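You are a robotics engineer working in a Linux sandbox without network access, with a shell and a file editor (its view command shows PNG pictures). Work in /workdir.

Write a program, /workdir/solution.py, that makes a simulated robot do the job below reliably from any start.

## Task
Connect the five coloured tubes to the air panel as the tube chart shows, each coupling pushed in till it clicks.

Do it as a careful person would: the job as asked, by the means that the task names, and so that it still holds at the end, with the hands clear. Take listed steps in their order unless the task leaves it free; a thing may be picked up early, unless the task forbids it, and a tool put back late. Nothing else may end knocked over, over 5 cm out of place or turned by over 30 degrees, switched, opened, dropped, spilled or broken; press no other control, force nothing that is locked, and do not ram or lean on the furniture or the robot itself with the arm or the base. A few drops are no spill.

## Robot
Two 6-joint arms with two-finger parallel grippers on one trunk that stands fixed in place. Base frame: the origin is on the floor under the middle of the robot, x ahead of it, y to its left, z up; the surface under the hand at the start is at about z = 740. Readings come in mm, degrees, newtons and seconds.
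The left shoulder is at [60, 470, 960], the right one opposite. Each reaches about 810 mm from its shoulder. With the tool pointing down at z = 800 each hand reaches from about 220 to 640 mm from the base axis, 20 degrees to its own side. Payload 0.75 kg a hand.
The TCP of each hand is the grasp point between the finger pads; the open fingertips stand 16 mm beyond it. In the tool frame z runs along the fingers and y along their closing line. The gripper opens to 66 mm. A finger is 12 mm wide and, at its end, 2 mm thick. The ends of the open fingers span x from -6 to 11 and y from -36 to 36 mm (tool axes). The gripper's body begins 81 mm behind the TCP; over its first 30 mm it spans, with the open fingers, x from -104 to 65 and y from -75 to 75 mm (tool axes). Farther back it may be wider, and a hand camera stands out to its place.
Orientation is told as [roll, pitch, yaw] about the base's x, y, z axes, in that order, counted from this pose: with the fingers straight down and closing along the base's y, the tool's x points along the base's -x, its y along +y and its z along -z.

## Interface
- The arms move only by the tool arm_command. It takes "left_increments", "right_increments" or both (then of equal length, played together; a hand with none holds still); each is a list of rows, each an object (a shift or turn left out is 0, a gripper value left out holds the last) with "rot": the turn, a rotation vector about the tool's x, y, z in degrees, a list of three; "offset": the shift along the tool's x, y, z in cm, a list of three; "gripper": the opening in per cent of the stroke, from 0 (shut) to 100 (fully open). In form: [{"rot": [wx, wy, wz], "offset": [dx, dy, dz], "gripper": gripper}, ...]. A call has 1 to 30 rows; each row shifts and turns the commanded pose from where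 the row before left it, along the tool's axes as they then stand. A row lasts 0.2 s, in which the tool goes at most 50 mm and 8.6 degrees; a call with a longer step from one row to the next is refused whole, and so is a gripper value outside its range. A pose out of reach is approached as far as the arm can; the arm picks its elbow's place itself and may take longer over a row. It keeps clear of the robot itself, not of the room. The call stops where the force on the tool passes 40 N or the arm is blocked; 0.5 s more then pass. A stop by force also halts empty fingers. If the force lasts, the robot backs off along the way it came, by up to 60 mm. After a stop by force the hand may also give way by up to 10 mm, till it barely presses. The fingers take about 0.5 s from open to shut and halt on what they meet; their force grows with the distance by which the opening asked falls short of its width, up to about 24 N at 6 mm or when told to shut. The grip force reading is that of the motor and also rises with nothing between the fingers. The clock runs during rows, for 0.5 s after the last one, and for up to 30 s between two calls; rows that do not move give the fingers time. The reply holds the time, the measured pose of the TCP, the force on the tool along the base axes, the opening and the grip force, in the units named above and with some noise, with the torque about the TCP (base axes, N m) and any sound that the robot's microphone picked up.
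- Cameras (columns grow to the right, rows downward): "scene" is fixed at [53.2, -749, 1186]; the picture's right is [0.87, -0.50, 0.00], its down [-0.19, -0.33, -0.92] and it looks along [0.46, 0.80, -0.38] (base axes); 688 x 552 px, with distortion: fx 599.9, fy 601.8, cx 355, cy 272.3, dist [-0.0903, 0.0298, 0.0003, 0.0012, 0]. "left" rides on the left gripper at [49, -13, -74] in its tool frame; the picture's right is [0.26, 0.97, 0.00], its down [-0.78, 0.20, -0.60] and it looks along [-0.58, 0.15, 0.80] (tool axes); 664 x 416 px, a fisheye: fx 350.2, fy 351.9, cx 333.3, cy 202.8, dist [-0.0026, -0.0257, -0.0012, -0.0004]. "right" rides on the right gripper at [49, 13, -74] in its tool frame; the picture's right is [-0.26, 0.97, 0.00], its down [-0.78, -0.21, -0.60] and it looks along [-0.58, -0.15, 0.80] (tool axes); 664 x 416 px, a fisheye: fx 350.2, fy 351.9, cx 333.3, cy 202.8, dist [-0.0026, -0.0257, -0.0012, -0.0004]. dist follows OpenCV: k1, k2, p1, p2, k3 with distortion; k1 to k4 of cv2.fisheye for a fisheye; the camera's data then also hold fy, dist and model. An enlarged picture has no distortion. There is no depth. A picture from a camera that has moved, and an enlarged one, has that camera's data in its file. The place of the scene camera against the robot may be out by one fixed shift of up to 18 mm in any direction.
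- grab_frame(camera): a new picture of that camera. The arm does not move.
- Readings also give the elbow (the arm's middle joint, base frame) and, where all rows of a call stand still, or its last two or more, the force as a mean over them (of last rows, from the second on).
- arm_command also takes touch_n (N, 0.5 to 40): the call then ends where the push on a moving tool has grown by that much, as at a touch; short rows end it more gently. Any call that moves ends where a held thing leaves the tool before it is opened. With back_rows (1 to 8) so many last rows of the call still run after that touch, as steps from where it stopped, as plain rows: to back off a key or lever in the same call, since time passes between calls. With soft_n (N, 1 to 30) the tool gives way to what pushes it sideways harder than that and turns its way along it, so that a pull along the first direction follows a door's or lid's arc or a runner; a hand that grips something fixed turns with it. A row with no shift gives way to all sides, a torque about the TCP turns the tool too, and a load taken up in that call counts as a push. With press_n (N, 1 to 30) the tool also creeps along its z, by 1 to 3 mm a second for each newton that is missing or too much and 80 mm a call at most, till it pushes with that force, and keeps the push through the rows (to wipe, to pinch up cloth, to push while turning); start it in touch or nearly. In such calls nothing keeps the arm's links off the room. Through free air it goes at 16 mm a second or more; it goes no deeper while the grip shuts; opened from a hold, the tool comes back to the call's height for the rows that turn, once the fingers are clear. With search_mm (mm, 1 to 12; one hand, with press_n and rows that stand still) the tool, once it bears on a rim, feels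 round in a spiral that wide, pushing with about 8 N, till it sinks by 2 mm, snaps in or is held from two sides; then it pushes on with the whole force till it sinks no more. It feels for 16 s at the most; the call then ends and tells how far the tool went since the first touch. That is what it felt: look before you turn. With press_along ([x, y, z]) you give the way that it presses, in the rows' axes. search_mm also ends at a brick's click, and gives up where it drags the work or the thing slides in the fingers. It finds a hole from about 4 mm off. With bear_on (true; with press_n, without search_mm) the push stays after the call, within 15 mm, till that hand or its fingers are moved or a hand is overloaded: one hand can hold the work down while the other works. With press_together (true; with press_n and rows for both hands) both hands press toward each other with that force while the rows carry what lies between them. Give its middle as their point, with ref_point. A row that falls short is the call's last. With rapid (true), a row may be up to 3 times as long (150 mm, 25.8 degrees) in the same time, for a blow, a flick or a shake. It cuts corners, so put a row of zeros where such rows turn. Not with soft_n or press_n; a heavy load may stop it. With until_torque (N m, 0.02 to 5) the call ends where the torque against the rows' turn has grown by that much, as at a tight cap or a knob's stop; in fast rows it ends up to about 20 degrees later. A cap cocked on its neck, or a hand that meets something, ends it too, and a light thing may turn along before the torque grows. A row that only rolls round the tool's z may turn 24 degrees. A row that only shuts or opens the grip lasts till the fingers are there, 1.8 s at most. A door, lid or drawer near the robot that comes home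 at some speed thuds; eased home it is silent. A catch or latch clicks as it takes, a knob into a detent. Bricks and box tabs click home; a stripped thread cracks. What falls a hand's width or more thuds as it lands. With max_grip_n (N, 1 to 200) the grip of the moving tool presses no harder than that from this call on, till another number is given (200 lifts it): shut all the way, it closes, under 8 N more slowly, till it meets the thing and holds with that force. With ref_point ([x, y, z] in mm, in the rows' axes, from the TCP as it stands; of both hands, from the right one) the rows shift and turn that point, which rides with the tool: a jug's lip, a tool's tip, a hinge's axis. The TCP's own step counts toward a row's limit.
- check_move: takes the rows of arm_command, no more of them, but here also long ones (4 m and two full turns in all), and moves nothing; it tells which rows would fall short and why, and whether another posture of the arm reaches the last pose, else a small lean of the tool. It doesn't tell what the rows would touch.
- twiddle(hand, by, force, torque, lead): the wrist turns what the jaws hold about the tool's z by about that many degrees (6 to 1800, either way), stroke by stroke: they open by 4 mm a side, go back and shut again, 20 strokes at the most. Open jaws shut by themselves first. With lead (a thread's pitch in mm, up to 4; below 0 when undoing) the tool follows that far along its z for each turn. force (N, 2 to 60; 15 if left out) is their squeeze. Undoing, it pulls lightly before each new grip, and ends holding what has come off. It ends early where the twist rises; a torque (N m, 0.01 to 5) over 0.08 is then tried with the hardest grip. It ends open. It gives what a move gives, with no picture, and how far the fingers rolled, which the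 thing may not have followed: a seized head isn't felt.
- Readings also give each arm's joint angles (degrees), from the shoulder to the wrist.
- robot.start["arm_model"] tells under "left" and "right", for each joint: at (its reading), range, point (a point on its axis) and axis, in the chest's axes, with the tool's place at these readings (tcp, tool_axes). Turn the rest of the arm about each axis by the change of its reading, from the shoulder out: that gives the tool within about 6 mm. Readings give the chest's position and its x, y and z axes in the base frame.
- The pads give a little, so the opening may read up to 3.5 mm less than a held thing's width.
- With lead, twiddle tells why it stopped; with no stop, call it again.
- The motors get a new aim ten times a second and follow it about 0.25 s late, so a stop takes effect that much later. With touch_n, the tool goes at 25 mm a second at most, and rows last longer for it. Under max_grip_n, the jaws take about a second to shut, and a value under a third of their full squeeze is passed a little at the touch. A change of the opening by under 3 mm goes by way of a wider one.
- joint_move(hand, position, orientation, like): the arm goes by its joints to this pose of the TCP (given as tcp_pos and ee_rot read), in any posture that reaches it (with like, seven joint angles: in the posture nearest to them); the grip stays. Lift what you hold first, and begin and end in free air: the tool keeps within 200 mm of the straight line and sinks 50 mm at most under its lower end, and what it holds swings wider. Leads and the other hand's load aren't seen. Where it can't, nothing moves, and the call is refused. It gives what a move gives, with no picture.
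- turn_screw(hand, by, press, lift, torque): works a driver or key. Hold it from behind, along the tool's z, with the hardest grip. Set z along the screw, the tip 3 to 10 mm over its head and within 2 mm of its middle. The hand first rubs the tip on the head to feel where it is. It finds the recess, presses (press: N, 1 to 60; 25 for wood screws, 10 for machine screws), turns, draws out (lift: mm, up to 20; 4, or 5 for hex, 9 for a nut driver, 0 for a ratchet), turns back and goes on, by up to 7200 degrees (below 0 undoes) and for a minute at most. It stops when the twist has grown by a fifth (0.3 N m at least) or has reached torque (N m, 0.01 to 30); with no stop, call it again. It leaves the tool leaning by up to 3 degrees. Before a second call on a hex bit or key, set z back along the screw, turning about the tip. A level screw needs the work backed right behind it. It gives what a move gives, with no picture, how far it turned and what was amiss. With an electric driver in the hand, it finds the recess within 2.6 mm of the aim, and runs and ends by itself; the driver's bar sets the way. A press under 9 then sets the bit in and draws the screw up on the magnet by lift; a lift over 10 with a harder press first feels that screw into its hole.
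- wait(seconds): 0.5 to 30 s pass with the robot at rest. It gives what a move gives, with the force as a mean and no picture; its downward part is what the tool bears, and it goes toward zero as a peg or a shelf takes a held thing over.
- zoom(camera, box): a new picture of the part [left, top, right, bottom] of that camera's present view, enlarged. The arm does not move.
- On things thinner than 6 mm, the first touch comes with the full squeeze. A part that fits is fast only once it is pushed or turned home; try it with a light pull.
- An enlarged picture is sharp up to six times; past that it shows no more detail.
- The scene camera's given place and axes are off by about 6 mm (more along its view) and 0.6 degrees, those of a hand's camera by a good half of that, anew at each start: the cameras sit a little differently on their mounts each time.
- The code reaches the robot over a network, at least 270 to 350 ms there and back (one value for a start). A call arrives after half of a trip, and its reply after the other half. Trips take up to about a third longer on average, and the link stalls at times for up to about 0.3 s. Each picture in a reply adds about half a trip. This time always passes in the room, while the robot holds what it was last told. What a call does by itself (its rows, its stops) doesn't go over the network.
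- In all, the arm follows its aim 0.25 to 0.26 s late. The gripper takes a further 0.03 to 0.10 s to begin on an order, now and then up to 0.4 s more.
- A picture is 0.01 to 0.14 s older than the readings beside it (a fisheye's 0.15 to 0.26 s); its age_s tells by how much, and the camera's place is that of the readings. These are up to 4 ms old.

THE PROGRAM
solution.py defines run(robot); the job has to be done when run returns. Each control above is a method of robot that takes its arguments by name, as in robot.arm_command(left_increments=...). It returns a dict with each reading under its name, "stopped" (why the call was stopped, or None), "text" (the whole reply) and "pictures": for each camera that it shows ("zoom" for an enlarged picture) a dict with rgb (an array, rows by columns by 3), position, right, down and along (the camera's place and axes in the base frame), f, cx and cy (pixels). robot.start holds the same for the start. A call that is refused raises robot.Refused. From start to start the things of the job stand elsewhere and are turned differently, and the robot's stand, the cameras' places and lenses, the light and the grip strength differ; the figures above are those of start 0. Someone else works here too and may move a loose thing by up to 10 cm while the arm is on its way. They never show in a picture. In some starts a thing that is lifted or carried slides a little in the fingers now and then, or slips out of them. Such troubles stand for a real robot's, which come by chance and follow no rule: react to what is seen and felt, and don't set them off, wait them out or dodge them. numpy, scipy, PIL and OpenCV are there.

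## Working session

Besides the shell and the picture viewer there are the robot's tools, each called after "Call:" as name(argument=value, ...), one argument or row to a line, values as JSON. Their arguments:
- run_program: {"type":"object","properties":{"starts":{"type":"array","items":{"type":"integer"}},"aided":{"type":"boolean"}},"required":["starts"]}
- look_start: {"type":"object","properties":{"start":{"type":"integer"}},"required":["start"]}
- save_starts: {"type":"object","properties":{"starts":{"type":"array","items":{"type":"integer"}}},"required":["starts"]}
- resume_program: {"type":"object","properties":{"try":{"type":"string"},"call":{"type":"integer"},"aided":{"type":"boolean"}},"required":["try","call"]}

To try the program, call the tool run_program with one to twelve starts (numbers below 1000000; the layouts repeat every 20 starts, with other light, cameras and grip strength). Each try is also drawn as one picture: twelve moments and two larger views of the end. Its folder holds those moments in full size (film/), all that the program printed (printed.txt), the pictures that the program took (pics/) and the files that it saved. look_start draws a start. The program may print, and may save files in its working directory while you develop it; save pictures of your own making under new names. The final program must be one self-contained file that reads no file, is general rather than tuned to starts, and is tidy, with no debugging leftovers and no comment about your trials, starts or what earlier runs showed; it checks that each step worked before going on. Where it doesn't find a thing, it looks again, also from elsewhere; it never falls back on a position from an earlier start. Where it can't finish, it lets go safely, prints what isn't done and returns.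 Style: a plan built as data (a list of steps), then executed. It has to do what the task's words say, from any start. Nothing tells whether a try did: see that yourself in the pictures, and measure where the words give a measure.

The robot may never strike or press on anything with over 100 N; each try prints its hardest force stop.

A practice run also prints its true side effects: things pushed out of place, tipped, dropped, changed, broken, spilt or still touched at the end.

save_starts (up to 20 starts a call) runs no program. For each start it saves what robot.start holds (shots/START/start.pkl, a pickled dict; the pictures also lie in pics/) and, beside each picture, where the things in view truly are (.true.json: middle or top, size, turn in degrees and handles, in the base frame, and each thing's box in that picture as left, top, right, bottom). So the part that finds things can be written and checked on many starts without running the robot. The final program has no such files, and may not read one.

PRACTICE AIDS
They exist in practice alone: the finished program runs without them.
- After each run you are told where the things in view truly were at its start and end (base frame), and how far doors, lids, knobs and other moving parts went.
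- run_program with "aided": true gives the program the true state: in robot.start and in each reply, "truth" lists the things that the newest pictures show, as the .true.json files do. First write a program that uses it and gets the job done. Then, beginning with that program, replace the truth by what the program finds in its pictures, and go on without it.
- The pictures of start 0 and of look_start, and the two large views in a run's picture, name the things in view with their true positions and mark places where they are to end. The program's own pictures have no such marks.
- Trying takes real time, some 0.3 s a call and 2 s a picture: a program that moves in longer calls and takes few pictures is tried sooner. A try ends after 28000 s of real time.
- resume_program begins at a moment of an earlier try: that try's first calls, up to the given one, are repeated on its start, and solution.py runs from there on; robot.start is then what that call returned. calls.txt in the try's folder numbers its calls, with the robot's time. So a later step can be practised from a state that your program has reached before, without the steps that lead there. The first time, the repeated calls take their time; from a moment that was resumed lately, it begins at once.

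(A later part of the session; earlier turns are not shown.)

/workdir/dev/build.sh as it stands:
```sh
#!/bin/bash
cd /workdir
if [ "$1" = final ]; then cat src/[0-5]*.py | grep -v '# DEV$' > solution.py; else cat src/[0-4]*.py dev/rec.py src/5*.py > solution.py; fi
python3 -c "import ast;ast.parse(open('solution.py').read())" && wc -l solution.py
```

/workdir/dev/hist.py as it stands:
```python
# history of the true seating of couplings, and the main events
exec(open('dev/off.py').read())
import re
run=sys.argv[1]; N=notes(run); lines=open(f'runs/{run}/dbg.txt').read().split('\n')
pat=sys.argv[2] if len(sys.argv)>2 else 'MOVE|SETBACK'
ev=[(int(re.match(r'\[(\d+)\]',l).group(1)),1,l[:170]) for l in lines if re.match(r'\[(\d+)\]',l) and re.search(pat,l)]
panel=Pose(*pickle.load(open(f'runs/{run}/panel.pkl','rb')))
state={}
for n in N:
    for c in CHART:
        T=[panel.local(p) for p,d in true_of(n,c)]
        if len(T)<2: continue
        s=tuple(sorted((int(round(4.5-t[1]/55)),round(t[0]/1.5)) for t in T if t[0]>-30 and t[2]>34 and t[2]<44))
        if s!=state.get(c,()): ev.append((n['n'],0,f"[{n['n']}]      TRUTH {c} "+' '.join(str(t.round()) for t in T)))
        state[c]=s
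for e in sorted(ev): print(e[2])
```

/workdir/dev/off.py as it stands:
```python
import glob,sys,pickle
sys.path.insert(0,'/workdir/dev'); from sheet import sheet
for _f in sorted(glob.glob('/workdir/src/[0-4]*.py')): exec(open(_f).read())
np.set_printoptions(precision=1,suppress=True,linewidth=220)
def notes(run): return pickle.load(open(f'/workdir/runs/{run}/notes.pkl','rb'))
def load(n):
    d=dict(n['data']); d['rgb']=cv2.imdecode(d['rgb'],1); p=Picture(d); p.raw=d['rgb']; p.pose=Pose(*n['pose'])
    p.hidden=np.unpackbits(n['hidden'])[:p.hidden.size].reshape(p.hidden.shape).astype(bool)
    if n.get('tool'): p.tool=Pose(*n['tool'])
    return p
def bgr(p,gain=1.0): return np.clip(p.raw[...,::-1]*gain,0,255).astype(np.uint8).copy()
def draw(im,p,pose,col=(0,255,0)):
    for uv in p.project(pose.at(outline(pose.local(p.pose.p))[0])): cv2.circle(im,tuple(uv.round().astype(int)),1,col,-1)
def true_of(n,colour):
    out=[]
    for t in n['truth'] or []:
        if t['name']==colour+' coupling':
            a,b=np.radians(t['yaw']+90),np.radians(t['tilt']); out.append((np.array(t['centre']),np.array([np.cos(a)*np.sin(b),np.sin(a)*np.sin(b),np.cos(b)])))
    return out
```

```bash
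cd /workdir; for r in 100536 100515 55656; do echo == $r; python3 dev/hist.py 032_start$r 'MOVE|SETBACK|TUG' | cut -c1-170; done; grep -n -B12 -A6 "slid too far" runs/032_start100536/dbg.txt | cut -c1-220; grep -h "TEXT" runs/032_*/dbg.txt | sed 's/^[^T]*//' | sort | uniq -c
```

```text
== 100536
[54] MOVE black right [-79.5 -39.9   6.2] 23 port None spot -520.00 mate 1
[82] MOVE yellow right [-109.7 -179.7    8.7] -19 port None spot -20.00 mate -1
[104] MOVE yellow left [-106.7   63.9    8.7] 52 port None spot 460.00 mate 1
[132] MOVE green left [-17.9 340.9   5.7] -22 port None spot -40.00 mate -1
[157] MOVE blue left [-104.3  109.     7.1] 1 port 2 spot None mate 1
[196]      TRUTH blue [-95. 284.   9.] [-12. 140.  41.]
[196] MOVE blue left [-92.4 282.9   5.5] 45 port 0 spot None mate 0
[237]      TRUTH blue [-13. 250.  41.] [-12. 140.  41.]
[242] MOVE yellow left [-103.7  515.3    9.7] 11 port 1 spot None mate -1
[258] SETBACK the coupling has slid too far in the fingers 
[271] MOVE yellow left [-104.    56.1    9.8] -26 port 1 spot None mate 1
[311]      TRUTH yellow [-13. 195.  41.] [-73. 324.   9.]
[311] MOVE yellow left [-72.2 323.5   8.9] 35 port 3 spot None mate 0
[352]      TRUTH yellow [-13. 194.  41.] [-12.  85.  41.]
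[354] MOVE green right [-88.9  13.7   4.6] -1 port 4 spot None mate -1
[397]      TRUTH green [-12.  30.  41.] [-59. -92.   9.]
[397] MOVE green right [-58.6 -94.4   4.9] -26 port 7 spot None mate 0
[435]      TRUTH green [-12.  29.  41.] [ -12. -135.   41.]
[435] MOVE red right [ -60.9 -302.     6.4] -13 port 8 spot None mate 1
[473]      TRUTH red [-68. -53.  10.] [ -11. -190.   41.]
[473] MOVE red right [-67.4 -56.3   5.2] 31 port 5 spot None mate 0
[511]      TRUTH red [-11. -26.  41.] [ -11. -190.   41.]
[511] MOVE black right [-100.4 -467.7    5.1] 10 port 9 spot None mate -1
[555]      TRUTH black [ -10. -245.   41.] [ -54. -365.    9.]
[555] MOVE black right [ -56.2 -367.8    5.9] -26 port 6 spot None mate 0
[592]      TRUTH black [ -10. -245.   41.] [-12. -81.  41.]
== 100515
[54] MOVE black right [-99.6 -58.8   7. ] 28 port None spot -520.00 mate 1
[83] MOVE yellow right [-100.  -122.5    8.7] 33 port None spot -60.00 mate -1
[108] MOVE blue left [-119.3  166.1    6.2] 34 port 0 spot None mate -1
[148]      TRUTH blue [-18. 252.  41.] [-73. 122.   9.]
[148] MOVE blue left [-66.  119.6   6.3] -33 port 2 spot None mate 0
[188]      TRUTH blue [-18. 252.  41.] [-18. 141.  41.]
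[193] MOVE yellow left [-93.   -7.9   8.8] -1 port 1 spot None mate -1
[234]      TRUTH yellow [-17. 197.  41.] [-74.  62.   9.]
[234] MOVE yellow left [-70.   59.1   9. ] -34 port 3 spot None mate 0
[273]      TRUTH yellow [-17. 197.  41.] [-16.  87.  41.]
[278] MOVE red right [ -87.3 -275.4    6.4] 6 port 5 spot None mate -1
[316]      TRUTH red [-15. -24.  41.] [ -71. -153.    9.]
[316] MOVE red right [ -68.8 -157.2    6.6] -33 port 8 spot None mate 0
[356]      TRUTH red [-15. -24.  41.] [ -13. -188.   41.]
[359] MOVE green left [-114.9  341.3    4.7] -9 port 4 spot None mate -1
[403]      TRUTH green [-16.  32.  41.] [-139. -128.    9.]
[403] MOVE green right [-135.8 -131.3    4.9] -65 port 7 spot None mate 0
[407] SETBACK another tube is in the fingers' way 
[410] MOVE green right [-136.3 -130.8    5.8] -64 port 7 spot None mate 0
[412] TUG 1.66 (array([-178.7,  -53. ,   19.6]), array([18.8, 67.4,  0. ]))
[425] MOVE green right [ -84.6 -129.1    4.2] -46 port 7 spot None mate 0
[465]      TRUTH green [-16.  32.  41.] [ -14. -133.   41.]
[465] MOVE black right [-102.8 -461.7    5.7] 12 port 9 spot None mate -1
[510]      TRUTH black [ -79. -377.    9.] [ -14. -243.   41.]
[526] MOVE black right [ -78.7 -381.     6.9] -40 port 6 spot None mate 0
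[562]      TRUTH black [-15. -79.  41.] [ -13. -242.   41.]
== 55656
[53] MOVE black right [-79.5 -39.6   6.4] 24 port None spot -520.00 mate 1
[83] MOVE yellow right [-111.  -181.2    8.5] -19 port None spot -20.00 mate -1
[110] MOVE yellow left [-98.6  69.4   8.4] 53 port None spot 460.00 mate 1
[138] MOVE green left [-17.2 340.9   5.6] -22 port None spot -40.00 mate -1
[165] MOVE blue left [-106.1  111.1    7.1] 2 port 2 spot None mate 1
[218]      TRUTH blue [-68. 271.   8.] [-13. 139.  40.]
[218] MOVE blue left [-63.8 269.6   6.3] 31 port 0 spot None mate 0
[257]      TRUTH blue [-14. 249.  40.] [-13. 139.  40.]
[262] MOVE yellow left [-104.3  516.7    9.5] 11 port 1 spot None mate -1
[304]      TRUTH yellow [-50.  81.   8.] [-14. 194.  40.]
[304] MOVE yellow left [-48.1  79.    8.7] -24 port 3 spot None mate 0
[340]      TRUTH yellow [-13.  84.  40.] [-14. 194.  40.]
[344] MOVE green right [-93.1  12.3   4.3] 2 port 4 spot None mate -1
[383]      TRUTH green [-13.  30.  40.] [-64. -96.   8.]
[383] MOVE green right [-62.9 -99.1   4.7] -30 port 7 spot None mate 0
[421]      TRUTH green [-13.  29.  40.] [ -12. -135.   40.]
[423] MOVE red right [ -62.2 -303.7    6.7] -13 port 8 spot None mate 1
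[461]      TRUTH red [-74. -49.   9.] [ -12. -190.   40.]
[461] MOVE red right [-72.5 -51.3   5.9] 32 port 5 spot None mate 0
[497]      TRUTH red [-12. -25.  40.] [ -12. -190.   40.]
[497] MOVE black right [ -94.4 -476.5    5.5] 6 port 9 spot None mate -1
[538]      TRUTH black [ -12. -246.   40.] [ -59. -366.    8.]
[538] MOVE black right [ -60.  -369.     5.9] -26 port 6 spot None mate 0
[575]      TRUTH black [ -12. -244.   40.] [-12. -81.  40.]
179-[242]     see red [ -62. -304.    7.] -14d s0.96 e4; [ -43. -225.    6.] -14d s0.95 e5
180-[242]     see black [ -96. -573.    8.] -4d s0.78 e5; [-102. -468.    8.] 8d s0.77 e4
181-[242]     plan 0 6.52 13
182-[242] PLAN [] yelL1> yelL3 greR4> greR7 redR8< redR5 blaR9> blaR6
183-[242] MOVE yellow left [-103.7  515.3    9.7] 11 port 1 spot None mate -1
184-[245]     see yellow [-106.  517.   11.] 11d s0.97 e3; [-97. 414.  13.] -3d s0.65 e6
185-[247]   examined [-100.8  516.3    4.5] err [ 5.9  1.8 -5.9] 3 pitch 7 head 12 share 0.50 score 1.00
186-[247]   crowd 0.00 of 0 0
187-[250]   down [-2.1 -0.7  1.7] [-3.9  1.   0.5]
188-[251]   width 14.50 squeeze 33.60
189-[258]   held [ 4.3  1.1 14.1] moved [-0.2  1.1 -2.8] 4.45 err [ 0.7 -1.7 -3.1] 1 pitch 4 head 0 share 0.97
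190-[258]   port [-0.1  0.3 -0.7] (np.int64(48), np.int64(31)) cost inf
191:[258] SETBACK the coupling has slid too far in the fingers 
192-[266]     see yellow [-80. 195.   9.] 0d s0.97 e2; [-104.   56.   10.] -26d s0.85 e2
193-[266]     see green [-91. -58.   8.] 0d s0.78 e4; [-88.  14.   8.] -1d s0.55 e3
194-[266]     see red [ -43. -226.    8.] -12d s0.59 e4
195-[269]     see yellow [-81. 193.   9.] 1d s0.97 e3; [-105.   55.    9.] -27d s0.92 e3
196-[269]     see green [-89.  14.   5.] -1d s0.91 e5; [-87. -59.   5.] 2d s0.91 e5
197-[269]     see red [ -61. -303.    9.] -9d s0.73 e3
     80 TEXT ['heard: snap']
```

```bash
cd /workdir && grep -n -B8 -A22 "push False" runs/032_start100515/dbg.txt | cut -c1-330; grep -n -B6 -A14 "fingers' way" runs/032_start100515/dbg.txt | cut -c1-200
```

```text
244-[465] MOVE black right [-102.8 -461.7    5.7] 12 port 9 spot None mate -1
245-[467]     see black [-107. -461.    8.] 10d s0.91 e5; [ -92. -573.    9.] -3d s0.79 e3; [-135. -572.   10.] -174d s0.51 e46
246-[469]   examined [-104.2 -461.5    9.4] err [-1.5 -2.1 -0.1] 2 pitch 2 head 12 share 0.73 score 0.87
247-[469]   crowd 0.00 of 0 0
248-[472]   down [-1.8 -0.8 -0.1] [-2.8  0.   1.8]
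249-[473]   width 14.40 squeeze 31.90
250-[480]   held [ 1.7  0.5 11.7] moved [-1.5  0.5  1.1] 5.09 err [ 1.7 -2.8 -1.2] 1 pitch 5 head 0 share 0.94
251-[480]   port [-0.   0.2  0.2] (np.int64(47), np.int64(32)) cost 1.96
252:[500]   push False -1.1/-1(-0.1,-0.0) 0.6/-1(-0.0,-0.3) 1.1/-0(0.3,-0.6) 2.0/-0(-0.3,-0.4) 3.1/2(0.1,-0.5) 4.0/1(0.1,-0.7) 4.8/5(0.1,-0.6) 6.3/2(0.2,-0.5) 7.0/3(0.1,-0.4) 7.5/4(0.1,-0.7) 7.8/8(0.0,-0.8) 8.8/10(0.0,-0.6) 9.3/12(0.0,-0.5) 9.9/14(-0.1,-0.4) 11.6/12(-0.1,-0.4) 11.8/18(-0.2,-0.4) 12.1/24(-0.3,-0.5)
253-[505]   pull -0.28 -7.82
254-[510] GAP 9 black 0.68 share 0.77 match 0.76 fix (array([0.2, 0.2, 0.3]), (np.int64(156), np.int64(35))) err [ 1.2 -3.9 -0.9] 1 pitch 0 head 0
255-[514]   down [-0.2 -0.   0.2] [-2.8 -1.4  0.7]
256-[515]   width 14.40 squeeze 32.10
257-[518]    TEXT ['heard: snap']
258-[518]   push True 13.0/5(-0.0,-0.5) 13.0/6(-0.2,-0.5) 13.4/7(-0.2,-0.3)
259-[520]   pull -0.12 -5.39
260-[526]     see black [ -79. -381.    7.] -40d s0.85 e3
261-[526] MOVE black right [ -78.7 -381.     6.9] -40 port 6 spot None mate 0
262-[528]     see black [ -77. -382.    5.] -40d s0.94 e6
263-[530]   examined [ -77.3 -382.     5.8] err [ 1.3 -3.9 -2.8] 1 pitch 2 head -40 share 0.65 score 0.99
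264-[530]   crowd 0.00 of 0 0
265-[533]   down [-0.3  1.   0.6] [-6.2 -0.8  7.2]
266-[534]   width 14.40 squeeze 32.10
267-[540]   held [ 1.6  0.5 11.4] moved [-0.8  0.5 -3. ] 0.86 err [ 2.2 -3.5 -0.3] 1 pitch -1 head 0 share 0.67
268-[540]   port [0.2 0.1 0.3] (np.int64(36), np.int64(30)) cost 0.00
269-[555]    TEXT ['heard: snap']
270-[555]   push True -1.2/1(-0.1,0.3) 0.5/-0(0.3,0.4) 1.0/0(-0.1,0.0) 2.5/1(0.2,0.2) 3.1/1(0.3,0.2) 4.0/4(0.4,0.3) 6.1/3(0.1,0.4) 7.2/5(-0.1,0.4) 8.1/9(0.1,0.6) 8.8/12(0.3,0.2) 9.5/13(0.3,0.2) 12.8/9(0.2,0.2)
271-[557]   pull -0.30 -7.12
272-[562] GAP 8 red -0.86 share 0.73 match 0.91 fix (array([-1.2, -0.7, -0.2]), (np.int64(187), np.int64(41))) err [ 2.3 -3.5 -0.2] 2 pitch 2 head -2
273-[562] GAP 9 black 0.25 share 0.94 match 0.85 fix (array([-1.2, -0.7, -0.2]), (np.int64(187), np.int64(41))) err [ 0.6 -4.  -0.8] 0 pitch 1 head -3
274-[564] GAP 6 black -0.54 share 0.95 match 0.74 fix (array([ 0.5,  0.1, -0. ]), (np.int64(184), np.int64(40))) err [ 3.1 -3.5 -0.7] 0 pitch 1 head 2
216-[396]   pull -0.03 -2.35
217-[403]     see green [-136. -131.    5.] -65d s0.74 e6
218-[403] MOVE green right [-135.8 -131.3    4.9] -65 port 7 spot None mate 0
219-[405]     see green [-134. -133.    5.] -65d s0.71 e8
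220-[407]   examined [-136.2 -131.5    7.9] err [ 2.9 -3.8 -0.6] 1 pitch -1 head -65 share 0.77 score 0.67
221-[407]   crowd 687.03 of 654 1778
222:[407] SETBACK another tube is in the fingers' way 
223-[410]     see green [-136. -131.    6.] -64d s0.74 e5
224-[410] MOVE green right [-136.3 -130.8    5.8] -64 port 7 spot None mate 0
225-[412] TUG 1.66 (array([-178.7,  -53. ,   19.6]), array([18.8, 67.4,  0. ]))
226-[416]   down [-0.4 -0.8 -0.9] [0.2 1.2 2.3]
227-[417]   width 5.20 squeeze 31.80
228-[425]     see green [ -85. -129.    4.] -46d s0.90 e7
229-[425] MOVE green right [ -84.6 -129.1    4.2] -46 port 7 spot None mate 0
230-[427]     see green [ -83. -131.    5.] -47d s0.95 e8
231-[429]   examined [ -84.8 -129.6    7.6] err [ 3.3 -4.4 -1. ] 1 pitch -1 head -47 share 0.78 score 0.98
232-[429]   crowd 0.00 of 0 4
233-[432]   down [-1.3 -1.1  0.7] [0.7 1.2 1.3]
234-[433]   width 14.40 squeeze 32.00
235-[439]   held [ 0.9  0.2 13. ] moved [-1.6  0.2  1.2] 2.74 err [ 3.2 -3.3 -1.1] 5 pitch 2 head -1 share 0.71
236-[439]   port [0.1 0.1 0.4] (np.int64(34), np.int64(28)) cost 0.00
```

```bash
cd /workdir && dev/build.sh final && cp solution.py dev/final_033.py && cp -r src dev/src_033 && grep -nE "dbg|note\(|DEV|truth|PUSH|open\(|pickle|traceback" solution.py; diff dev/final_030.py solution.py; python3 -B -c "import solution; print('ok')"; python3 -c "print([200000+41*k for k in range(20)], [(200000+41*k)%20 for k in range(20)])"
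```

```text
1752 solution.py
40,41c40,41
< # A tube's length between its couplings, and the width of the U that it springs into when loose.
< TUBE_LENGTH, U_WIDTH = 300.0, 80.0
---
> # A tube's length between its couplings, and the width of the U that it springs into when laid down.
> TUBE_LENGTH, U_WIDTH = 300.0, 104.0
1068c1068
<     """How a tube lies: its loose couplings from left to right (panel frame), how doubtful each is, the colours it lies on."""
---
>     """How a tube lies.
1070,1071c1070,1074
<     def __init__(self, ends, doubts=(0, 0), lies_on=()):
<         self.ends, self.doubts, self.lies_on = ends, doubts, lies_on
---
>     ends: its loose couplings from left to right (panel frame); doubts: an extra cost for picking each;
>     lies_on: the colours that it crosses over; been_at: the spots where it was laid down before."""
> 
>     def __init__(self, ends, doubts=(0, 0), lies_on=(), been_at=()):
>         self.ends, self.doubts, self.lies_on, self.been_at = ends, doubts, lies_on, been_at
1077c1080
<         self.closed = len(ends) == 2 and np.linalg.norm(a.p - d.p) < U_WIDTH / 2
---
>         self.closed = len(ends) == 2 and np.linalg.norm(a.p - d.p) < 0.4 * U_WIDTH
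1095c1098
<     as they may be hooked together."""
---
>     as they may be hooked together. Each time that a tube is laid aside, doing so again costs more."""
1099c1102
<     SWEEP = (65.0, 105.0)
---
>     SWEEP = (77.0, 93.0)
1204a1208
>         again = sum(0.3 + 2 * ramp(np.abs(self.SPOTS - spot), 70, 30) for spot in lie.been_at)
1208c1212
<             costs.append(self.picking(lie, side, seated) + crowded[side] + self.moving(arm, lie, side) + spots)
---
>             costs.append(self.picking(lie, side, seated) + crowded[side] + self.moving(arm, lie, side) + spots + again)
1273d1276
<     PATIENCE = 14
1281c1284,1285
<         self.troubles, self.efforts, self.lifted, self.crossed = [], Counter(), Counter(), set()
---
>         self.laid_aside = {colour: [] for colour in CHART}
>         self.troubles, self.efforts, self.crossed = [], Counter(), set()
1424c1428
<             self.efforts[colour] += self.PATIENCE // 3
---
>             self.efforts[colour] += 4
1430c1434,1435
<         lie = Lie([self.bench.panel.inverse() @ along(end.place, end.axis) for end in ends], doubts, lies_on)
---
>         been_at, mates = [step.spot for step in self.laid_aside[colour]], [step.mate for step in self.laid_aside[colour]]
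>         lie = Lie([self.bench.panel.inverse() @ along(end.place, end.axis) for end in ends], doubts, lies_on, been_at)
1433c1438
<             lie.doubts = [doubt + 3 * self.lifted[colour, mate] for doubt, mate in zip(doubts, (-1, 1))]
---
>             lie.doubts = [doubt + 3 * mates.count(mate) for doubt, mate in zip(doubts, (-1, 1))]
1453,1455c1458,1462
<     def connect_tubes(self):
<         """Carry out the first step of a fresh plan, again and again, as each may disturb other tubes."""
<         while colours := [colour for colour in CHART if self.open_ports(colour) and self.efforts[colour] < self.PATIENCE]:
---
>     def connect_tubes(self, patience):
>         """Carry out the first step of a fresh plan, again and again, as each may disturb other tubes.
> 
>         A tube is left alone once it has taken that many efforts in all."""
>         while colours := [colour for colour in CHART if self.open_ports(colour) and self.efforts[colour] < patience]:
1590c1597
<         self.lifted[step.colour, step.mate] += 1
---
>         self.laid_aside[step.colour].append(step)
1734,1735c1741,1744
<     plan = [(job.find_panel,), (job.calibrate, "left"), (job.calibrate, "right"), (job.survey,),
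<             *[(job.connect_tubes,), (job.inspect,)] * 4, (job.withdraw,)]
---
>     plan = [(job.find_panel,), (job.calibrate, "left"), (job.calibrate, "right"), (job.survey,)]
>     for patience in (14, 18, 22, 26):
>         plan += [(job.connect_tubes, patience), (job.inspect,)]
>     plan += [(job.withdraw,)]
ok
[200000, 200041, 200082, 200123, 200164, 200205, 200246, 200287, 200328, 200369, 200410, 200451, 200492, 200533, 200574, 200615, 200656, 200697, 200738, 200779] [0, 1, 2, 3, 4, 5, 6, 7, 8, 9, 10, 11, 12, 13, 14, 15, 16, 17, 18, 19]
```

Call:
run_program(
  starts=[200000,200041,200082,200123,200164,200205,200246,200287,200328,200369],
)

```text
start 200000: the program ran to its end; ended at 782 s after 508 calls; force stops 0; side effects: none; picture: runs/033_start200000/film.png
truly, at the start (base frame, mm): blue tube middle [387.0, 95.0, 744.0]; blue coupling middle [491.0, 128.0, 748.0], turned -94.0 degrees; blue coupling middle [485.0, 48.0, 748.0], turned -94.0 degrees; yellow tube middle [300.0, -130.0, 745.0]; yellow coupling middle [383.0, -56.0, 748.0], turned -70.0 degrees; yellow coupling middle [409.0, -136.0, 749.0], turned -72.0 degrees; green tube middle [402.0, 328.0, 744.0]; green coupling middle [509.0, 308.0, 748.0], turned -122.0 degrees; green coupling middle [466.0, 240.0, 748.0], turned -122.0 degrees; red tube middle [333.0, -274.0, 744.0]; red coupling middle [440.0, -295.0, 748.0], turned -123.0 degrees; red coupling middle [397.0, -362.0, 748.0], turned -123.0 degrees; black tube middle [394.0, -121.0, 744.0]; black coupling middle [497.0, -86.0, 748.0], turned -93.0 degrees; black coupling middle [494.0, -166.0, 748.0], turned -93.0 degrees
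truly, at the end (base frame, mm): blue tube middle [438.0, 143.0, 769.0]; blue coupling middle [538.0, 197.0, 780.0], turned -90.0 degrees; blue coupling middle [538.0, 88.0, 780.0], turned -91.0 degrees; yellow tube middle [438.0, 88.0, 770.0]; yellow coupling middle [538.0, 142.0, 780.0], turned -90.0 degrees; yellow coupling middle [537.0, 33.0, 780.0], turned -90.0 degrees; green tube middle [443.0, -105.0, 767.0]; green coupling middle [538.0, -23.0, 780.0], turned -89.0 degrees; green coupling middle [538.0, -187.0, 780.0], turned -92.0 degrees; red tube middle [443.0, -160.0, 771.0]; red coupling middle [538.0, -77.0, 780.0], turned -90.0 degrees; red coupling middle [538.0, -242.0, 780.0], turned -91.0 degrees; black tube middle [454.0, -216.0, 772.0]; black coupling middle [538.0, -297.0, 780.0], turned -91.0 degrees; black coupling middle [537.0, -133.0, 780.0], turned -87.0 degrees
blue tube: clicked into DRYER IN
blue tube: clicked into AIR OUT
yellow tube: clicked into DRYER OUT
yellow tube: clicked into FILTER IN
green tube: clicked into METER IN
green tube: clicked into FILTER OUT
red tube: clicked into METER OUT
red tube: clicked into MIXER IN
black tube: clicked into COUNTER IN
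black tube: clicked into MIXER OUT
All five tubes are connected.

start 200041: the program ran to its end; ended at 917 s after 555 calls; force stops 0; side effects: none; picture: runs/033_start200041/film.png
truly, at the start (base frame, mm): blue tube middle [329.0, 20.0, 745.0]; blue coupling middle [389.0, 114.0, 748.0], turned -54.0 degrees; blue coupling middle [438.0, 36.0, 748.0], turned -59.0 degrees; yellow tube middle [388.0, -210.0, 744.0]; yellow coupling middle [483.0, -157.0, 748.0], turned -83.0 degrees; yellow coupling middle [494.0, -237.0, 748.0], turned -82.0 degrees; green tube middle [379.0, 133.0, 744.0]; green coupling middle [467.0, 198.0, 748.0], turned -76.0 degrees; green coupling middle [487.0, 120.0, 748.0], turned -75.0 degrees; red tube middle [333.0, -398.0, 744.0]; red coupling middle [402.0, -314.0, 748.0], turned -61.0 degrees; red coupling middle [441.0, -384.0, 748.0], turned -61.0 degrees; black tube middle [383.0, -99.0, 744.0]; black coupling middle [472.0, -37.0, 748.0], turned -77.0 degrees; black coupling middle [490.0, -115.0, 748.0], turned -77.0 degrees
truly, at the end (base frame, mm): blue tube middle [439.0, 142.0, 770.0]; blue coupling middle [538.0, 198.0, 780.0], turned -90.0 degrees; blue coupling middle [538.0, 87.0, 780.0], turned -90.0 degrees; yellow tube middle [439.0, 88.0, 767.0]; yellow coupling middle [538.0, 142.0, 780.0], turned -90.0 degrees; yellow coupling middle [538.0, 33.0, 780.0], turned -91.0 degrees; green tube middle [443.0, -106.0, 767.0]; green coupling middle [537.0, -23.0, 780.0], turned -89.0 degrees; green coupling middle [538.0, -187.0, 780.0], turned -91.0 degrees; red tube middle [442.0, -160.0, 770.0]; red coupling middle [538.0, -78.0, 780.0], turned -90.0 degrees; red coupling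 middle [538.0, -242.0, 780.0], turned -90.0 degrees; black tube middle [455.0, -215.0, 772.0]; black coupling middle [538.0, -297.0, 780.0], turned -91.0 degrees; black coupling middle [538.0, -133.0, 780.0], turned -89.0 degrees
yellow tube: clicked into DRYER OUT
yellow tube: clicked into FILTER IN
blue tube: clicked into AIR OUT
blue tube: clicked into DRYER IN
green tube: clicked into METER IN
green tube: clicked into FILTER OUT
red tube: clicked into METER OUT
red tube: clicked into MIXER IN
black tube: clicked into COUNTER IN
black tube: clicked into MIXER OUT
All five tubes are connected.

start 200082: the program ran to its end; ended at 881 s after 553 calls; force stops 0; side effects: none; picture: runs/033_start200082/film.png
truly, at the start (base frame, mm): blue tube middle [297.0, 53.0, 744.0]; blue coupling middle [398.0, 94.0, 748.0], turned -89.0 degrees; blue coupling middle [399.0, 14.0, 748.0], turned -89.0 degrees; yellow tube middle [353.0, -203.0, 744.0]; yellow coupling middle [458.0, -173.0, 748.0], turned -95.0 degrees; yellow coupling middle [450.0, -252.0, 748.0], turned -95.0 degrees; green tube middle [361.0, 200.0, 744.0]; green coupling middle [459.0, 247.0, 748.0], turned -86.0 degrees; green coupling middle [464.0, 167.0, 748.0], turned -86.0 degrees; red tube middle [382.0, -346.0, 744.0]; red coupling middle [491.0, -339.0, 748.0], turned -108.0 degrees; red coupling middle [467.0, -415.0, 748.0], turned -107.0 degrees; black tube middle [396.0, 40.0, 747.0]; black coupling middle [503.0, 68.0, 748.0], turned -99.0 degrees; black coupling middle [490.0, -11.0, 748.0], turned -99.0 degrees
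truly, at the end (base frame, mm): blue tube middle [439.0, 143.0, 768.0]; blue coupling middle [538.0, 197.0, 780.0], turned -90.0 degrees; blue coupling middle [538.0, 87.0, 780.0], turned -90.0 degrees; yellow tube middle [438.0, 86.0, 769.0]; yellow coupling middle [538.0, 142.0, 780.0], turned -89.0 degrees; yellow coupling middle [538.0, 32.0, 780.0], turned -90.0 degrees; green tube middle [443.0, -105.0, 767.0]; green coupling middle [538.0, -23.0, 780.0], turned -89.0 degrees; green coupling middle [537.0, -187.0, 780.0], turned -91.0 degrees; red tube middle [442.0, -160.0, 770.0]; red coupling middle [538.0, -78.0, 780.0], turned -90.0 degrees; red coupling middle [538.0, -242.0, 780.0], turned -91.0 degrees; black tube middle [455.0, -213.0, 772.0]; black coupling middle [538.0, -297.0, 780.0], turned -91.0 degrees; black coupling middle [538.0, -133.0, 780.0], turned -90.0 degrees
blue tube: clicked into DRYER IN
blue tube: clicked into AIR OUT
yellow tube: clicked into DRYER OUT
yellow tube: clicked into FILTER IN
green tube: clicked into METER IN
green tube: clicked into FILTER OUT
red tube: clicked into METER OUT
red tube: clicked into MIXER IN
black tube: clicked into COUNTER IN
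black tube: clicked into MIXER OUT
All five tubes are connected.

start 200123: the program ran to its end; ended at 859 s after 544 calls; force stops 0; side effects: none; picture: runs/033_start200123/film.png
truly, at the start (base frame, mm): blue tube middle [389.0, 127.0, 744.0]; blue coupling middle [497.0, 142.0, 748.0], turned -104.0 degrees; blue coupling middle [478.0, 64.0, 748.0], turned -104.0 degrees; yellow tube middle [377.0, -232.0, 744.0]; yellow coupling middle [473.0, -181.0, 748.0], turned -83.0 degrees; yellow coupling middle [483.0, -260.0, 748.0], turned -83.0 degrees; green tube middle [346.0, 246.0, 744.0]; green coupling middle [445.0, 292.0, 748.0], turned -87.0 degrees; green coupling middle [449.0, 212.0, 748.0], turned -87.0 degrees; red tube middle [402.0, -443.0, 744.0]; red coupling middle [481.0, -367.0, 748.0], turned -68.0 degrees; red coupling middle [511.0, -442.0, 748.0], turned -68.0 degrees; black tube middle [340.0, -30.0, 744.0]; black coupling middle [447.0, -16.0, 748.0], turned -104.0 degrees; black coupling middle [428.0, -93.0, 748.0], turned -104.0 degrees
truly, at the end (base frame, mm): blue tube middle [439.0, 143.0, 769.0]; blue coupling middle [538.0, 198.0, 780.0], turned -90.0 degrees; blue coupling middle [538.0, 88.0, 780.0], turned -90.0 degrees; yellow tube middle [438.0, 88.0, 770.0]; yellow coupling middle [538.0, 143.0, 780.0], turned -90.0 degrees; yellow coupling middle [537.0, 33.0, 780.0], turned -90.0 degrees; green tube middle [444.0, -104.0, 765.0]; green coupling middle [538.0, -23.0, 780.0], turned -89.0 degrees; green coupling middle [538.0, -187.0, 780.0], turned -91.0 degrees; red tube middle [452.0, -164.0, 780.0]; red coupling middle [538.0, -242.0, 780.0], turned -92.0 degrees; red coupling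 middle [537.0, -78.0, 780.0], turned -88.0 degrees; black tube middle [443.0, -213.0, 767.0]; black coupling middle [538.0, -133.0, 780.0], turned -89.0 degrees; black coupling middle [537.0, -297.0, 780.0], turned -91.0 degrees
blue tube: clicked into DRYER IN
blue tube: clicked into AIR OUT
yellow tube: clicked into DRYER OUT
yellow tube: clicked into FILTER IN
green tube: clicked into METER IN
green tube: clicked into FILTER OUT
black tube: clicked into MIXER OUT
black tube: clicked into COUNTER IN
red tube: clicked into METER OUT
red tube: clicked into MIXER IN
All five tubes are connected.

start 200164: the program ran to its end; ended at 770 s after 499 calls; force stops 0; side effects: none; picture: runs/033_start200164/film.png
truly, at the start (base frame, mm): blue tube middle [367.0, 115.0, 744.0]; blue coupling middle [467.0, 158.0, 748.0], turned -88.0 degrees; blue coupling middle [470.0, 78.0, 748.0], turned -88.0 degrees; yellow tube middle [357.0, -91.0, 744.0]; yellow coupling middle [466.0, -79.0, 748.0], turned -105.0 degrees; yellow coupling middle [444.0, -156.0, 748.0], turned -106.0 degrees; green tube middle [290.0, 272.0, 744.0]; green coupling middle [376.0, 338.0, 748.0], turned -74.0 degrees; green coupling middle [398.0, 262.0, 748.0], turned -74.0 degrees; red tube middle [366.0, -299.0, 744.0]; red coupling middle [447.0, -226.0, 748.0], turned -70.0 degrees; red coupling middle [475.0, -301.0, 748.0], turned -70.0 degrees; black tube middle [384.0, 0.0, 744.0]; black coupling middle [485.0, 40.0, 748.0], turned -90.0 degrees; black coupling middle [485.0, -40.0, 748.0], turned -90.0 degrees
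truly, at the end (base frame, mm): blue tube middle [438.0, 193.0, 768.0]; blue coupling middle [538.0, 248.0, 780.0], turned -90.0 degrees; blue coupling middle [538.0, 137.0, 780.0], turned -90.0 degrees; yellow tube middle [439.0, 138.0, 769.0]; yellow coupling middle [538.0, 193.0, 780.0], turned -90.0 degrees; yellow coupling middle [538.0, 82.0, 780.0], turned -89.0 degrees; green tube middle [443.0, -56.0, 767.0]; green coupling middle [538.0, 27.0, 780.0], turned -89.0 degrees; green coupling middle [538.0, -137.0, 780.0], turned -91.0 degrees; red tube middle [443.0, -110.0, 770.0]; red coupling middle [538.0, -28.0, 780.0], turned -89.0 degrees; red coupling middle [538.0, -192.0, 780.0], turned -91.0 degrees; black tube middle [454.0, -165.0, 772.0]; black coupling middle [538.0, -247.0, 780.0], turned -91.0 degrees; black coupling middle [538.0, -83.0, 780.0], turned -89.0 degrees
blue tube: clicked into DRYER IN
blue tube: clicked into AIR OUT
yellow tube: clicked into DRYER OUT
yellow tube: clicked into FILTER IN
green tube: clicked into FILTER OUT
green tube: clicked into METER IN
red tube: clicked into METER OUT
red tube: clicked into MIXER IN
black tube: clicked into COUNTER IN
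black tube: clicked into MIXER OUT
All five tubes are connected.

start 200205: the program ran to its end; ended at 876 s after 542 calls; force stops 0; side effects: none; picture: runs/033_start200205/film.png
truly, at the start (base frame, mm): blue tube middle [302.0, 38.0, 744.0]; blue coupling middle [401.0, 83.0, 748.0], turned -87.0 degrees; blue coupling middle [405.0, 3.0, 748.0], turned -87.0 degrees; yellow tube middle [272.0, -226.0, 744.0]; yellow coupling middle [374.0, -188.0, 748.0], turned -91.0 degrees; yellow coupling middle [373.0, -268.0, 748.0], turned -91.0 degrees; green tube middle [282.0, 141.0, 744.0]; green coupling middle [372.0, 203.0, 748.0], turned -77.0 degrees; green coupling middle [389.0, 124.0, 748.0], turned -77.0 degrees; red tube middle [336.0, -445.0, 744.0]; red coupling middle [398.0, -355.0, 748.0], turned -56.0 degrees; red coupling middle [442.0, -422.0, 748.0], turned -56.0 degrees; black tube middle [320.0, -57.0, 744.0]; black coupling middle [428.0, -63.0, 748.0], turned -115.0 degrees; black coupling middle [395.0, -136.0, 748.0], turned -115.0 degrees; tube chart middle [749.0, -146.0, 903.0], turned -90.0 degrees
truly, at the end (base frame, mm): blue tube middle [387.0, 91.0, 771.0]; blue coupling middle [487.0, 147.0, 780.0], turned -89.0 degrees; blue coupling middle [487.0, 37.0, 780.0], turned -90.0 degrees; yellow tube middle [389.0, 38.0, 767.0]; yellow coupling middle [488.0, 92.0, 780.0], turned -90.0 degrees; yellow coupling middle [488.0, -17.0, 780.0], turned -90.0 degrees; green tube middle [393.0, -157.0, 766.0]; green coupling middle [488.0, -73.0, 780.0], turned -89.0 degrees; green coupling middle [488.0, -237.0, 780.0], turned -92.0 degrees; red tube middle [405.0, -205.0, 780.0]; red coupling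 middle [488.0, -292.0, 780.0], turned -92.0 degrees; red coupling middle [488.0, -128.0, 780.0], turned -88.0 degrees; black tube middle [394.0, -266.0, 766.0]; black coupling middle [488.0, -183.0, 780.0], turned -89.0 degrees; black coupling middle [488.0, -347.0, 780.0], turned -91.0 degrees
black tube: clicked into COUNTER IN
black tube: clicked into MIXER OUT
green tube: clicked into METER IN
green tube: clicked into FILTER OUT
red tube: clicked into MIXER IN
red tube: clicked into METER OUT
yellow tube: clicked into FILTER IN
yellow tube: clicked into DRYER OUT
blue tube: clicked into AIR OUT
blue tube: clicked into DRYER IN
All five tubes are connected.

start 200246: the program ran to its end; ended at 975 s after 582 calls; force stops 0; side effects: none; picture: runs/033_start200246/film.png
truly, at the start (base frame, mm): blue tube middle [278.0, 107.0, 744.0]; blue coupling middle [377.0, 151.0, 748.0], turned -88.0 degrees; blue coupling middle [382.0, 72.0, 748.0], turned -88.0 degrees; yellow tube middle [372.0, -83.0, 746.0]; yellow coupling middle [476.0, -35.0, 748.0], turned -109.0 degrees; yellow coupling middle [450.0, -111.0, 748.0], turned -110.0 degrees; green tube middle [380.0, 394.0, 744.0]; green coupling middle [488.0, 409.0, 748.0], turned -104.0 degrees; green coupling middle [469.0, 331.0, 748.0], turned -104.0 degrees; red tube middle [284.0, -144.0, 745.0]; red coupling middle [377.0, -86.0, 749.0], turned -80.0 degrees; red coupling middle [391.0, -166.0, 748.0], turned -81.0 degrees; black tube middle [391.0, 164.0, 744.0]; black coupling middle [499.0, 163.0, 748.0], turned -113.0 degrees; black coupling middle [469.0, 89.0, 748.0], turned -112.0 degrees
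truly, at the end (base frame, mm): blue tube middle [439.0, 242.0, 766.0]; blue coupling middle [538.0, 298.0, 780.0], turned -90.0 degrees; blue coupling middle [538.0, 188.0, 780.0], turned -90.0 degrees; yellow tube middle [451.0, 156.0, 769.0]; yellow coupling middle [538.0, 243.0, 780.0], turned -90.0 degrees; yellow coupling middle [538.0, 133.0, 780.0], turned -91.0 degrees; green tube middle [443.0, -5.0, 768.0]; green coupling middle [538.0, 78.0, 780.0], turned -90.0 degrees; green coupling middle [537.0, -87.0, 780.0], turned -90.0 degrees; red tube middle [442.0, -60.0, 770.0]; red coupling middle [538.0, 22.0, 780.0], turned -88.0 degrees; red coupling middle [538.0, -142.0, 780.0], turned -91.0 degrees; black tube middle [453.0, -114.0, 772.0]; black coupling middle [537.0, -196.0, 780.0], turned -93.0 degrees; black coupling middle [538.0, -33.0, 780.0], turned -89.0 degrees
blue tube: clicked into AIR OUT
blue tube: clicked into DRYER IN
yellow tube: clicked into DRYER OUT
yellow tube: clicked into FILTER IN
red tube: clicked into METER OUT
red tube: clicked into MIXER IN
green tube: clicked into FILTER OUT
green tube: clicked into METER IN
black tube: clicked into COUNTER IN
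black tube: clicked into MIXER OUT
All five tubes are connected.

start 200287: the program ran to its end; ended at 961 s after 589 calls; force stops 0; side effects: none; picture: runs/033_start200287/film.png
truly, at the start (base frame, mm): blue tube middle [376.0, 72.0, 744.0]; blue coupling middle [475.0, 117.0, 748.0], turned -87.0 degrees; blue coupling middle [480.0, 38.0, 748.0], turned -87.0 degrees; yellow tube middle [372.0, -263.0, 744.0]; yellow coupling middle [470.0, -216.0, 748.0], turned -86.0 degrees; yellow coupling middle [476.0, -296.0, 748.0], turned -86.0 degrees; green tube middle [402.0, 225.0, 744.0]; green coupling middle [507.0, 252.0, 748.0], turned -98.0 degrees; green coupling middle [497.0, 173.0, 748.0], turned -98.0 degrees; red tube middle [262.0, -283.0, 744.0]; red coupling middle [366.0, -248.0, 748.0], turned -93.0 degrees; red coupling middle [361.0, -332.0, 748.0], turned -95.0 degrees; black tube middle [388.0, -93.0, 744.0]; black coupling middle [480.0, -35.0, 748.0], turned -80.0 degrees; black coupling middle [495.0, -114.0, 748.0], turned -80.0 degrees
truly, at the end (base frame, mm): blue tube middle [438.0, 93.0, 768.0]; blue coupling middle [538.0, 147.0, 780.0], turned -90.0 degrees; blue coupling middle [537.0, 38.0, 780.0], turned -90.0 degrees; yellow tube middle [438.0, 37.0, 771.0]; yellow coupling middle [538.0, 92.0, 780.0], turned -90.0 degrees; yellow coupling middle [538.0, -18.0, 780.0], turned -90.0 degrees; green tube middle [443.0, -154.0, 765.0]; green coupling middle [538.0, -73.0, 780.0], turned -89.0 degrees; green coupling middle [537.0, -237.0, 780.0], turned -92.0 degrees; red tube middle [453.0, -215.0, 780.0]; red coupling middle [538.0, -292.0, 780.0], turned -93.0 degrees; red coupling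 middle [538.0, -128.0, 780.0], turned -88.0 degrees; black tube middle [443.0, -263.0, 767.0]; black coupling middle [537.0, -183.0, 780.0], turned -89.0 degrees; black coupling middle [538.0, -347.0, 780.0], turned -91.0 degrees
blue tube: clicked into DRYER IN
blue tube: clicked into AIR OUT
yellow tube: clicked into DRYER OUT
yellow tube: clicked into FILTER IN
green tube: clicked into FILTER OUT
green tube: clicked into METER IN
black tube: clicked into MIXER OUT
black tube: clicked into COUNTER IN
red tube: clicked into METER OUT
red tube: clicked into MIXER IN
All five tubes are connected.

start 200328: the program ran to its end; ended at 898 s after 552 calls; force stops 0; side effects: none; picture: runs/033_start200328/film.png
truly, at the start (base frame, mm): blue tube middle [302.0, 124.0, 744.0]; blue coupling middle [409.0, 144.0, 748.0], turned -101.0 degrees; blue coupling middle [394.0, 65.0, 748.0], turned -101.0 degrees; yellow tube middle [329.0, -239.0, 744.0]; yellow coupling middle [425.0, -180.0, 748.0], turned -79.0 degrees; yellow coupling middle [432.0, -261.0, 748.0], turned -79.0 degrees; green tube middle [273.0, 292.0, 744.0]; green coupling middle [382.0, 290.0, 748.0], turned -113.0 degrees; green coupling middle [351.0, 216.0, 748.0], turned -113.0 degrees; red tube middle [250.0, -330.0, 744.0]; red coupling middle [342.0, -374.0, 748.0], turned -136.0 degrees; red coupling middle [320.0, -402.0, 748.0], turned -115.0 degrees; black tube middle [341.0, -130.0, 744.0]; black coupling middle [424.0, -59.0, 748.0], turned -71.0 degrees; black coupling middle [450.0, -135.0, 748.0], turned -71.0 degrees
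truly, at the end (base frame, mm): blue tube middle [389.0, 142.0, 768.0]; blue coupling middle [488.0, 197.0, 780.0], turned -89.0 degrees; blue coupling middle [488.0, 87.0, 780.0], turned -89.0 degrees; yellow tube middle [388.0, 87.0, 769.0]; yellow coupling middle [488.0, 142.0, 780.0], turned -89.0 degrees; yellow coupling middle [488.0, 32.0, 780.0], turned -89.0 degrees; green tube middle [394.0, -104.0, 765.0]; green coupling middle [488.0, -23.0, 780.0], turned -89.0 degrees; green coupling middle [489.0, -187.0, 780.0], turned -91.0 degrees; red tube middle [404.0, -164.0, 779.0]; red coupling middle [489.0, -242.0, 780.0], turned -91.0 degrees; red coupling middle [488.0, -78.0, 780.0], turned -89.0 degrees; black tube middle [393.0, -212.0, 767.0]; black coupling middle [489.0, -132.0, 780.0], turned -89.0 degrees; black coupling middle [487.0, -297.0, 780.0], turned -91.0 degrees
blue tube: clicked into DRYER IN
blue tube: clicked into AIR OUT
yellow tube: clicked into DRYER OUT
yellow tube: clicked into FILTER IN
green tube: clicked into FILTER OUT
green tube: clicked into METER IN
black tube: clicked into MIXER OUT
black tube: clicked into COUNTER IN
red tube: clicked into METER OUT
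red tube: clicked into MIXER IN
All five tubes are connected.

start 200369: the program ran to its end; ended at 870 s after 540 calls; force stops 0; side effects: none; picture: runs/033_start200369/film.png
truly, at the start (base frame, mm): blue tube middle [372.0, 97.0, 744.0]; blue coupling middle [479.0, 119.0, 748.0], turned -99.0 degrees; blue coupling middle [466.0, 40.0, 748.0], turned -99.0 degrees; yellow tube middle [355.0, -250.0, 744.0]; yellow coupling middle [460.0, -218.0, 748.0], turned -94.0 degrees; yellow coupling middle [454.0, -298.0, 748.0], turned -94.0 degrees; green tube middle [445.0, 296.0, 744.0]; green coupling middle [553.0, 280.0, 748.0], turned -120.0 degrees; green coupling middle [513.0, 211.0, 748.0], turned -120.0 degrees; red tube middle [369.0, -488.0, 744.0]; red coupling middle [438.0, -404.0, 748.0], turned -61.0 degrees; red coupling middle [477.0, -474.0, 748.0], turned -61.0 degrees; black tube middle [398.0, -133.0, 744.0]; black coupling middle [502.0, -101.0, 748.0], turned -95.0 degrees; black coupling middle [495.0, -181.0, 748.0], turned -95.0 degrees
truly, at the end (base frame, mm): blue tube middle [439.0, 93.0, 767.0]; blue coupling middle [538.0, 147.0, 780.0], turned -90.0 degrees; blue coupling middle [538.0, 38.0, 780.0], turned -91.0 degrees; yellow tube middle [438.0, 39.0, 769.0]; yellow coupling middle [538.0, 92.0, 780.0], turned -89.0 degrees; yellow coupling middle [538.0, -17.0, 780.0], turned -93.0 degrees; green tube middle [443.0, -155.0, 765.0]; green coupling middle [538.0, -73.0, 780.0], turned -89.0 degrees; green coupling middle [537.0, -237.0, 780.0], turned -91.0 degrees; red tube middle [454.0, -215.0, 780.0]; red coupling middle [538.0, -292.0, 780.0], turned -91.0 degrees; red coupling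 middle [538.0, -128.0, 780.0], turned -89.0 degrees; black tube middle [443.0, -263.0, 767.0]; black coupling middle [537.0, -183.0, 780.0], turned -89.0 degrees; black coupling middle [537.0, -347.0, 780.0], turned -91.0 degrees
blue tube: clicked into DRYER IN
blue tube: clicked into AIR OUT
yellow tube: clicked into DRYER OUT
yellow tube: clicked into FILTER IN
green tube: clicked into METER IN
green tube: clicked into FILTER OUT
black tube: clicked into MIXER OUT
black tube: clicked into COUNTER IN
red tube: clicked into METER OUT
red tube: clicked into MIXER IN
All five tubes are connected.
```

```bash
cd /workdir && cmp solution.py dev/final_033.py && echo same && ls runs | tail -11
```

```text
same
032_start89319
033_start200000
033_start200041
033_start200082
033_start200123
033_start200164
033_start200205
033_start200246
033_start200287
033_start200328
033_start200369
```

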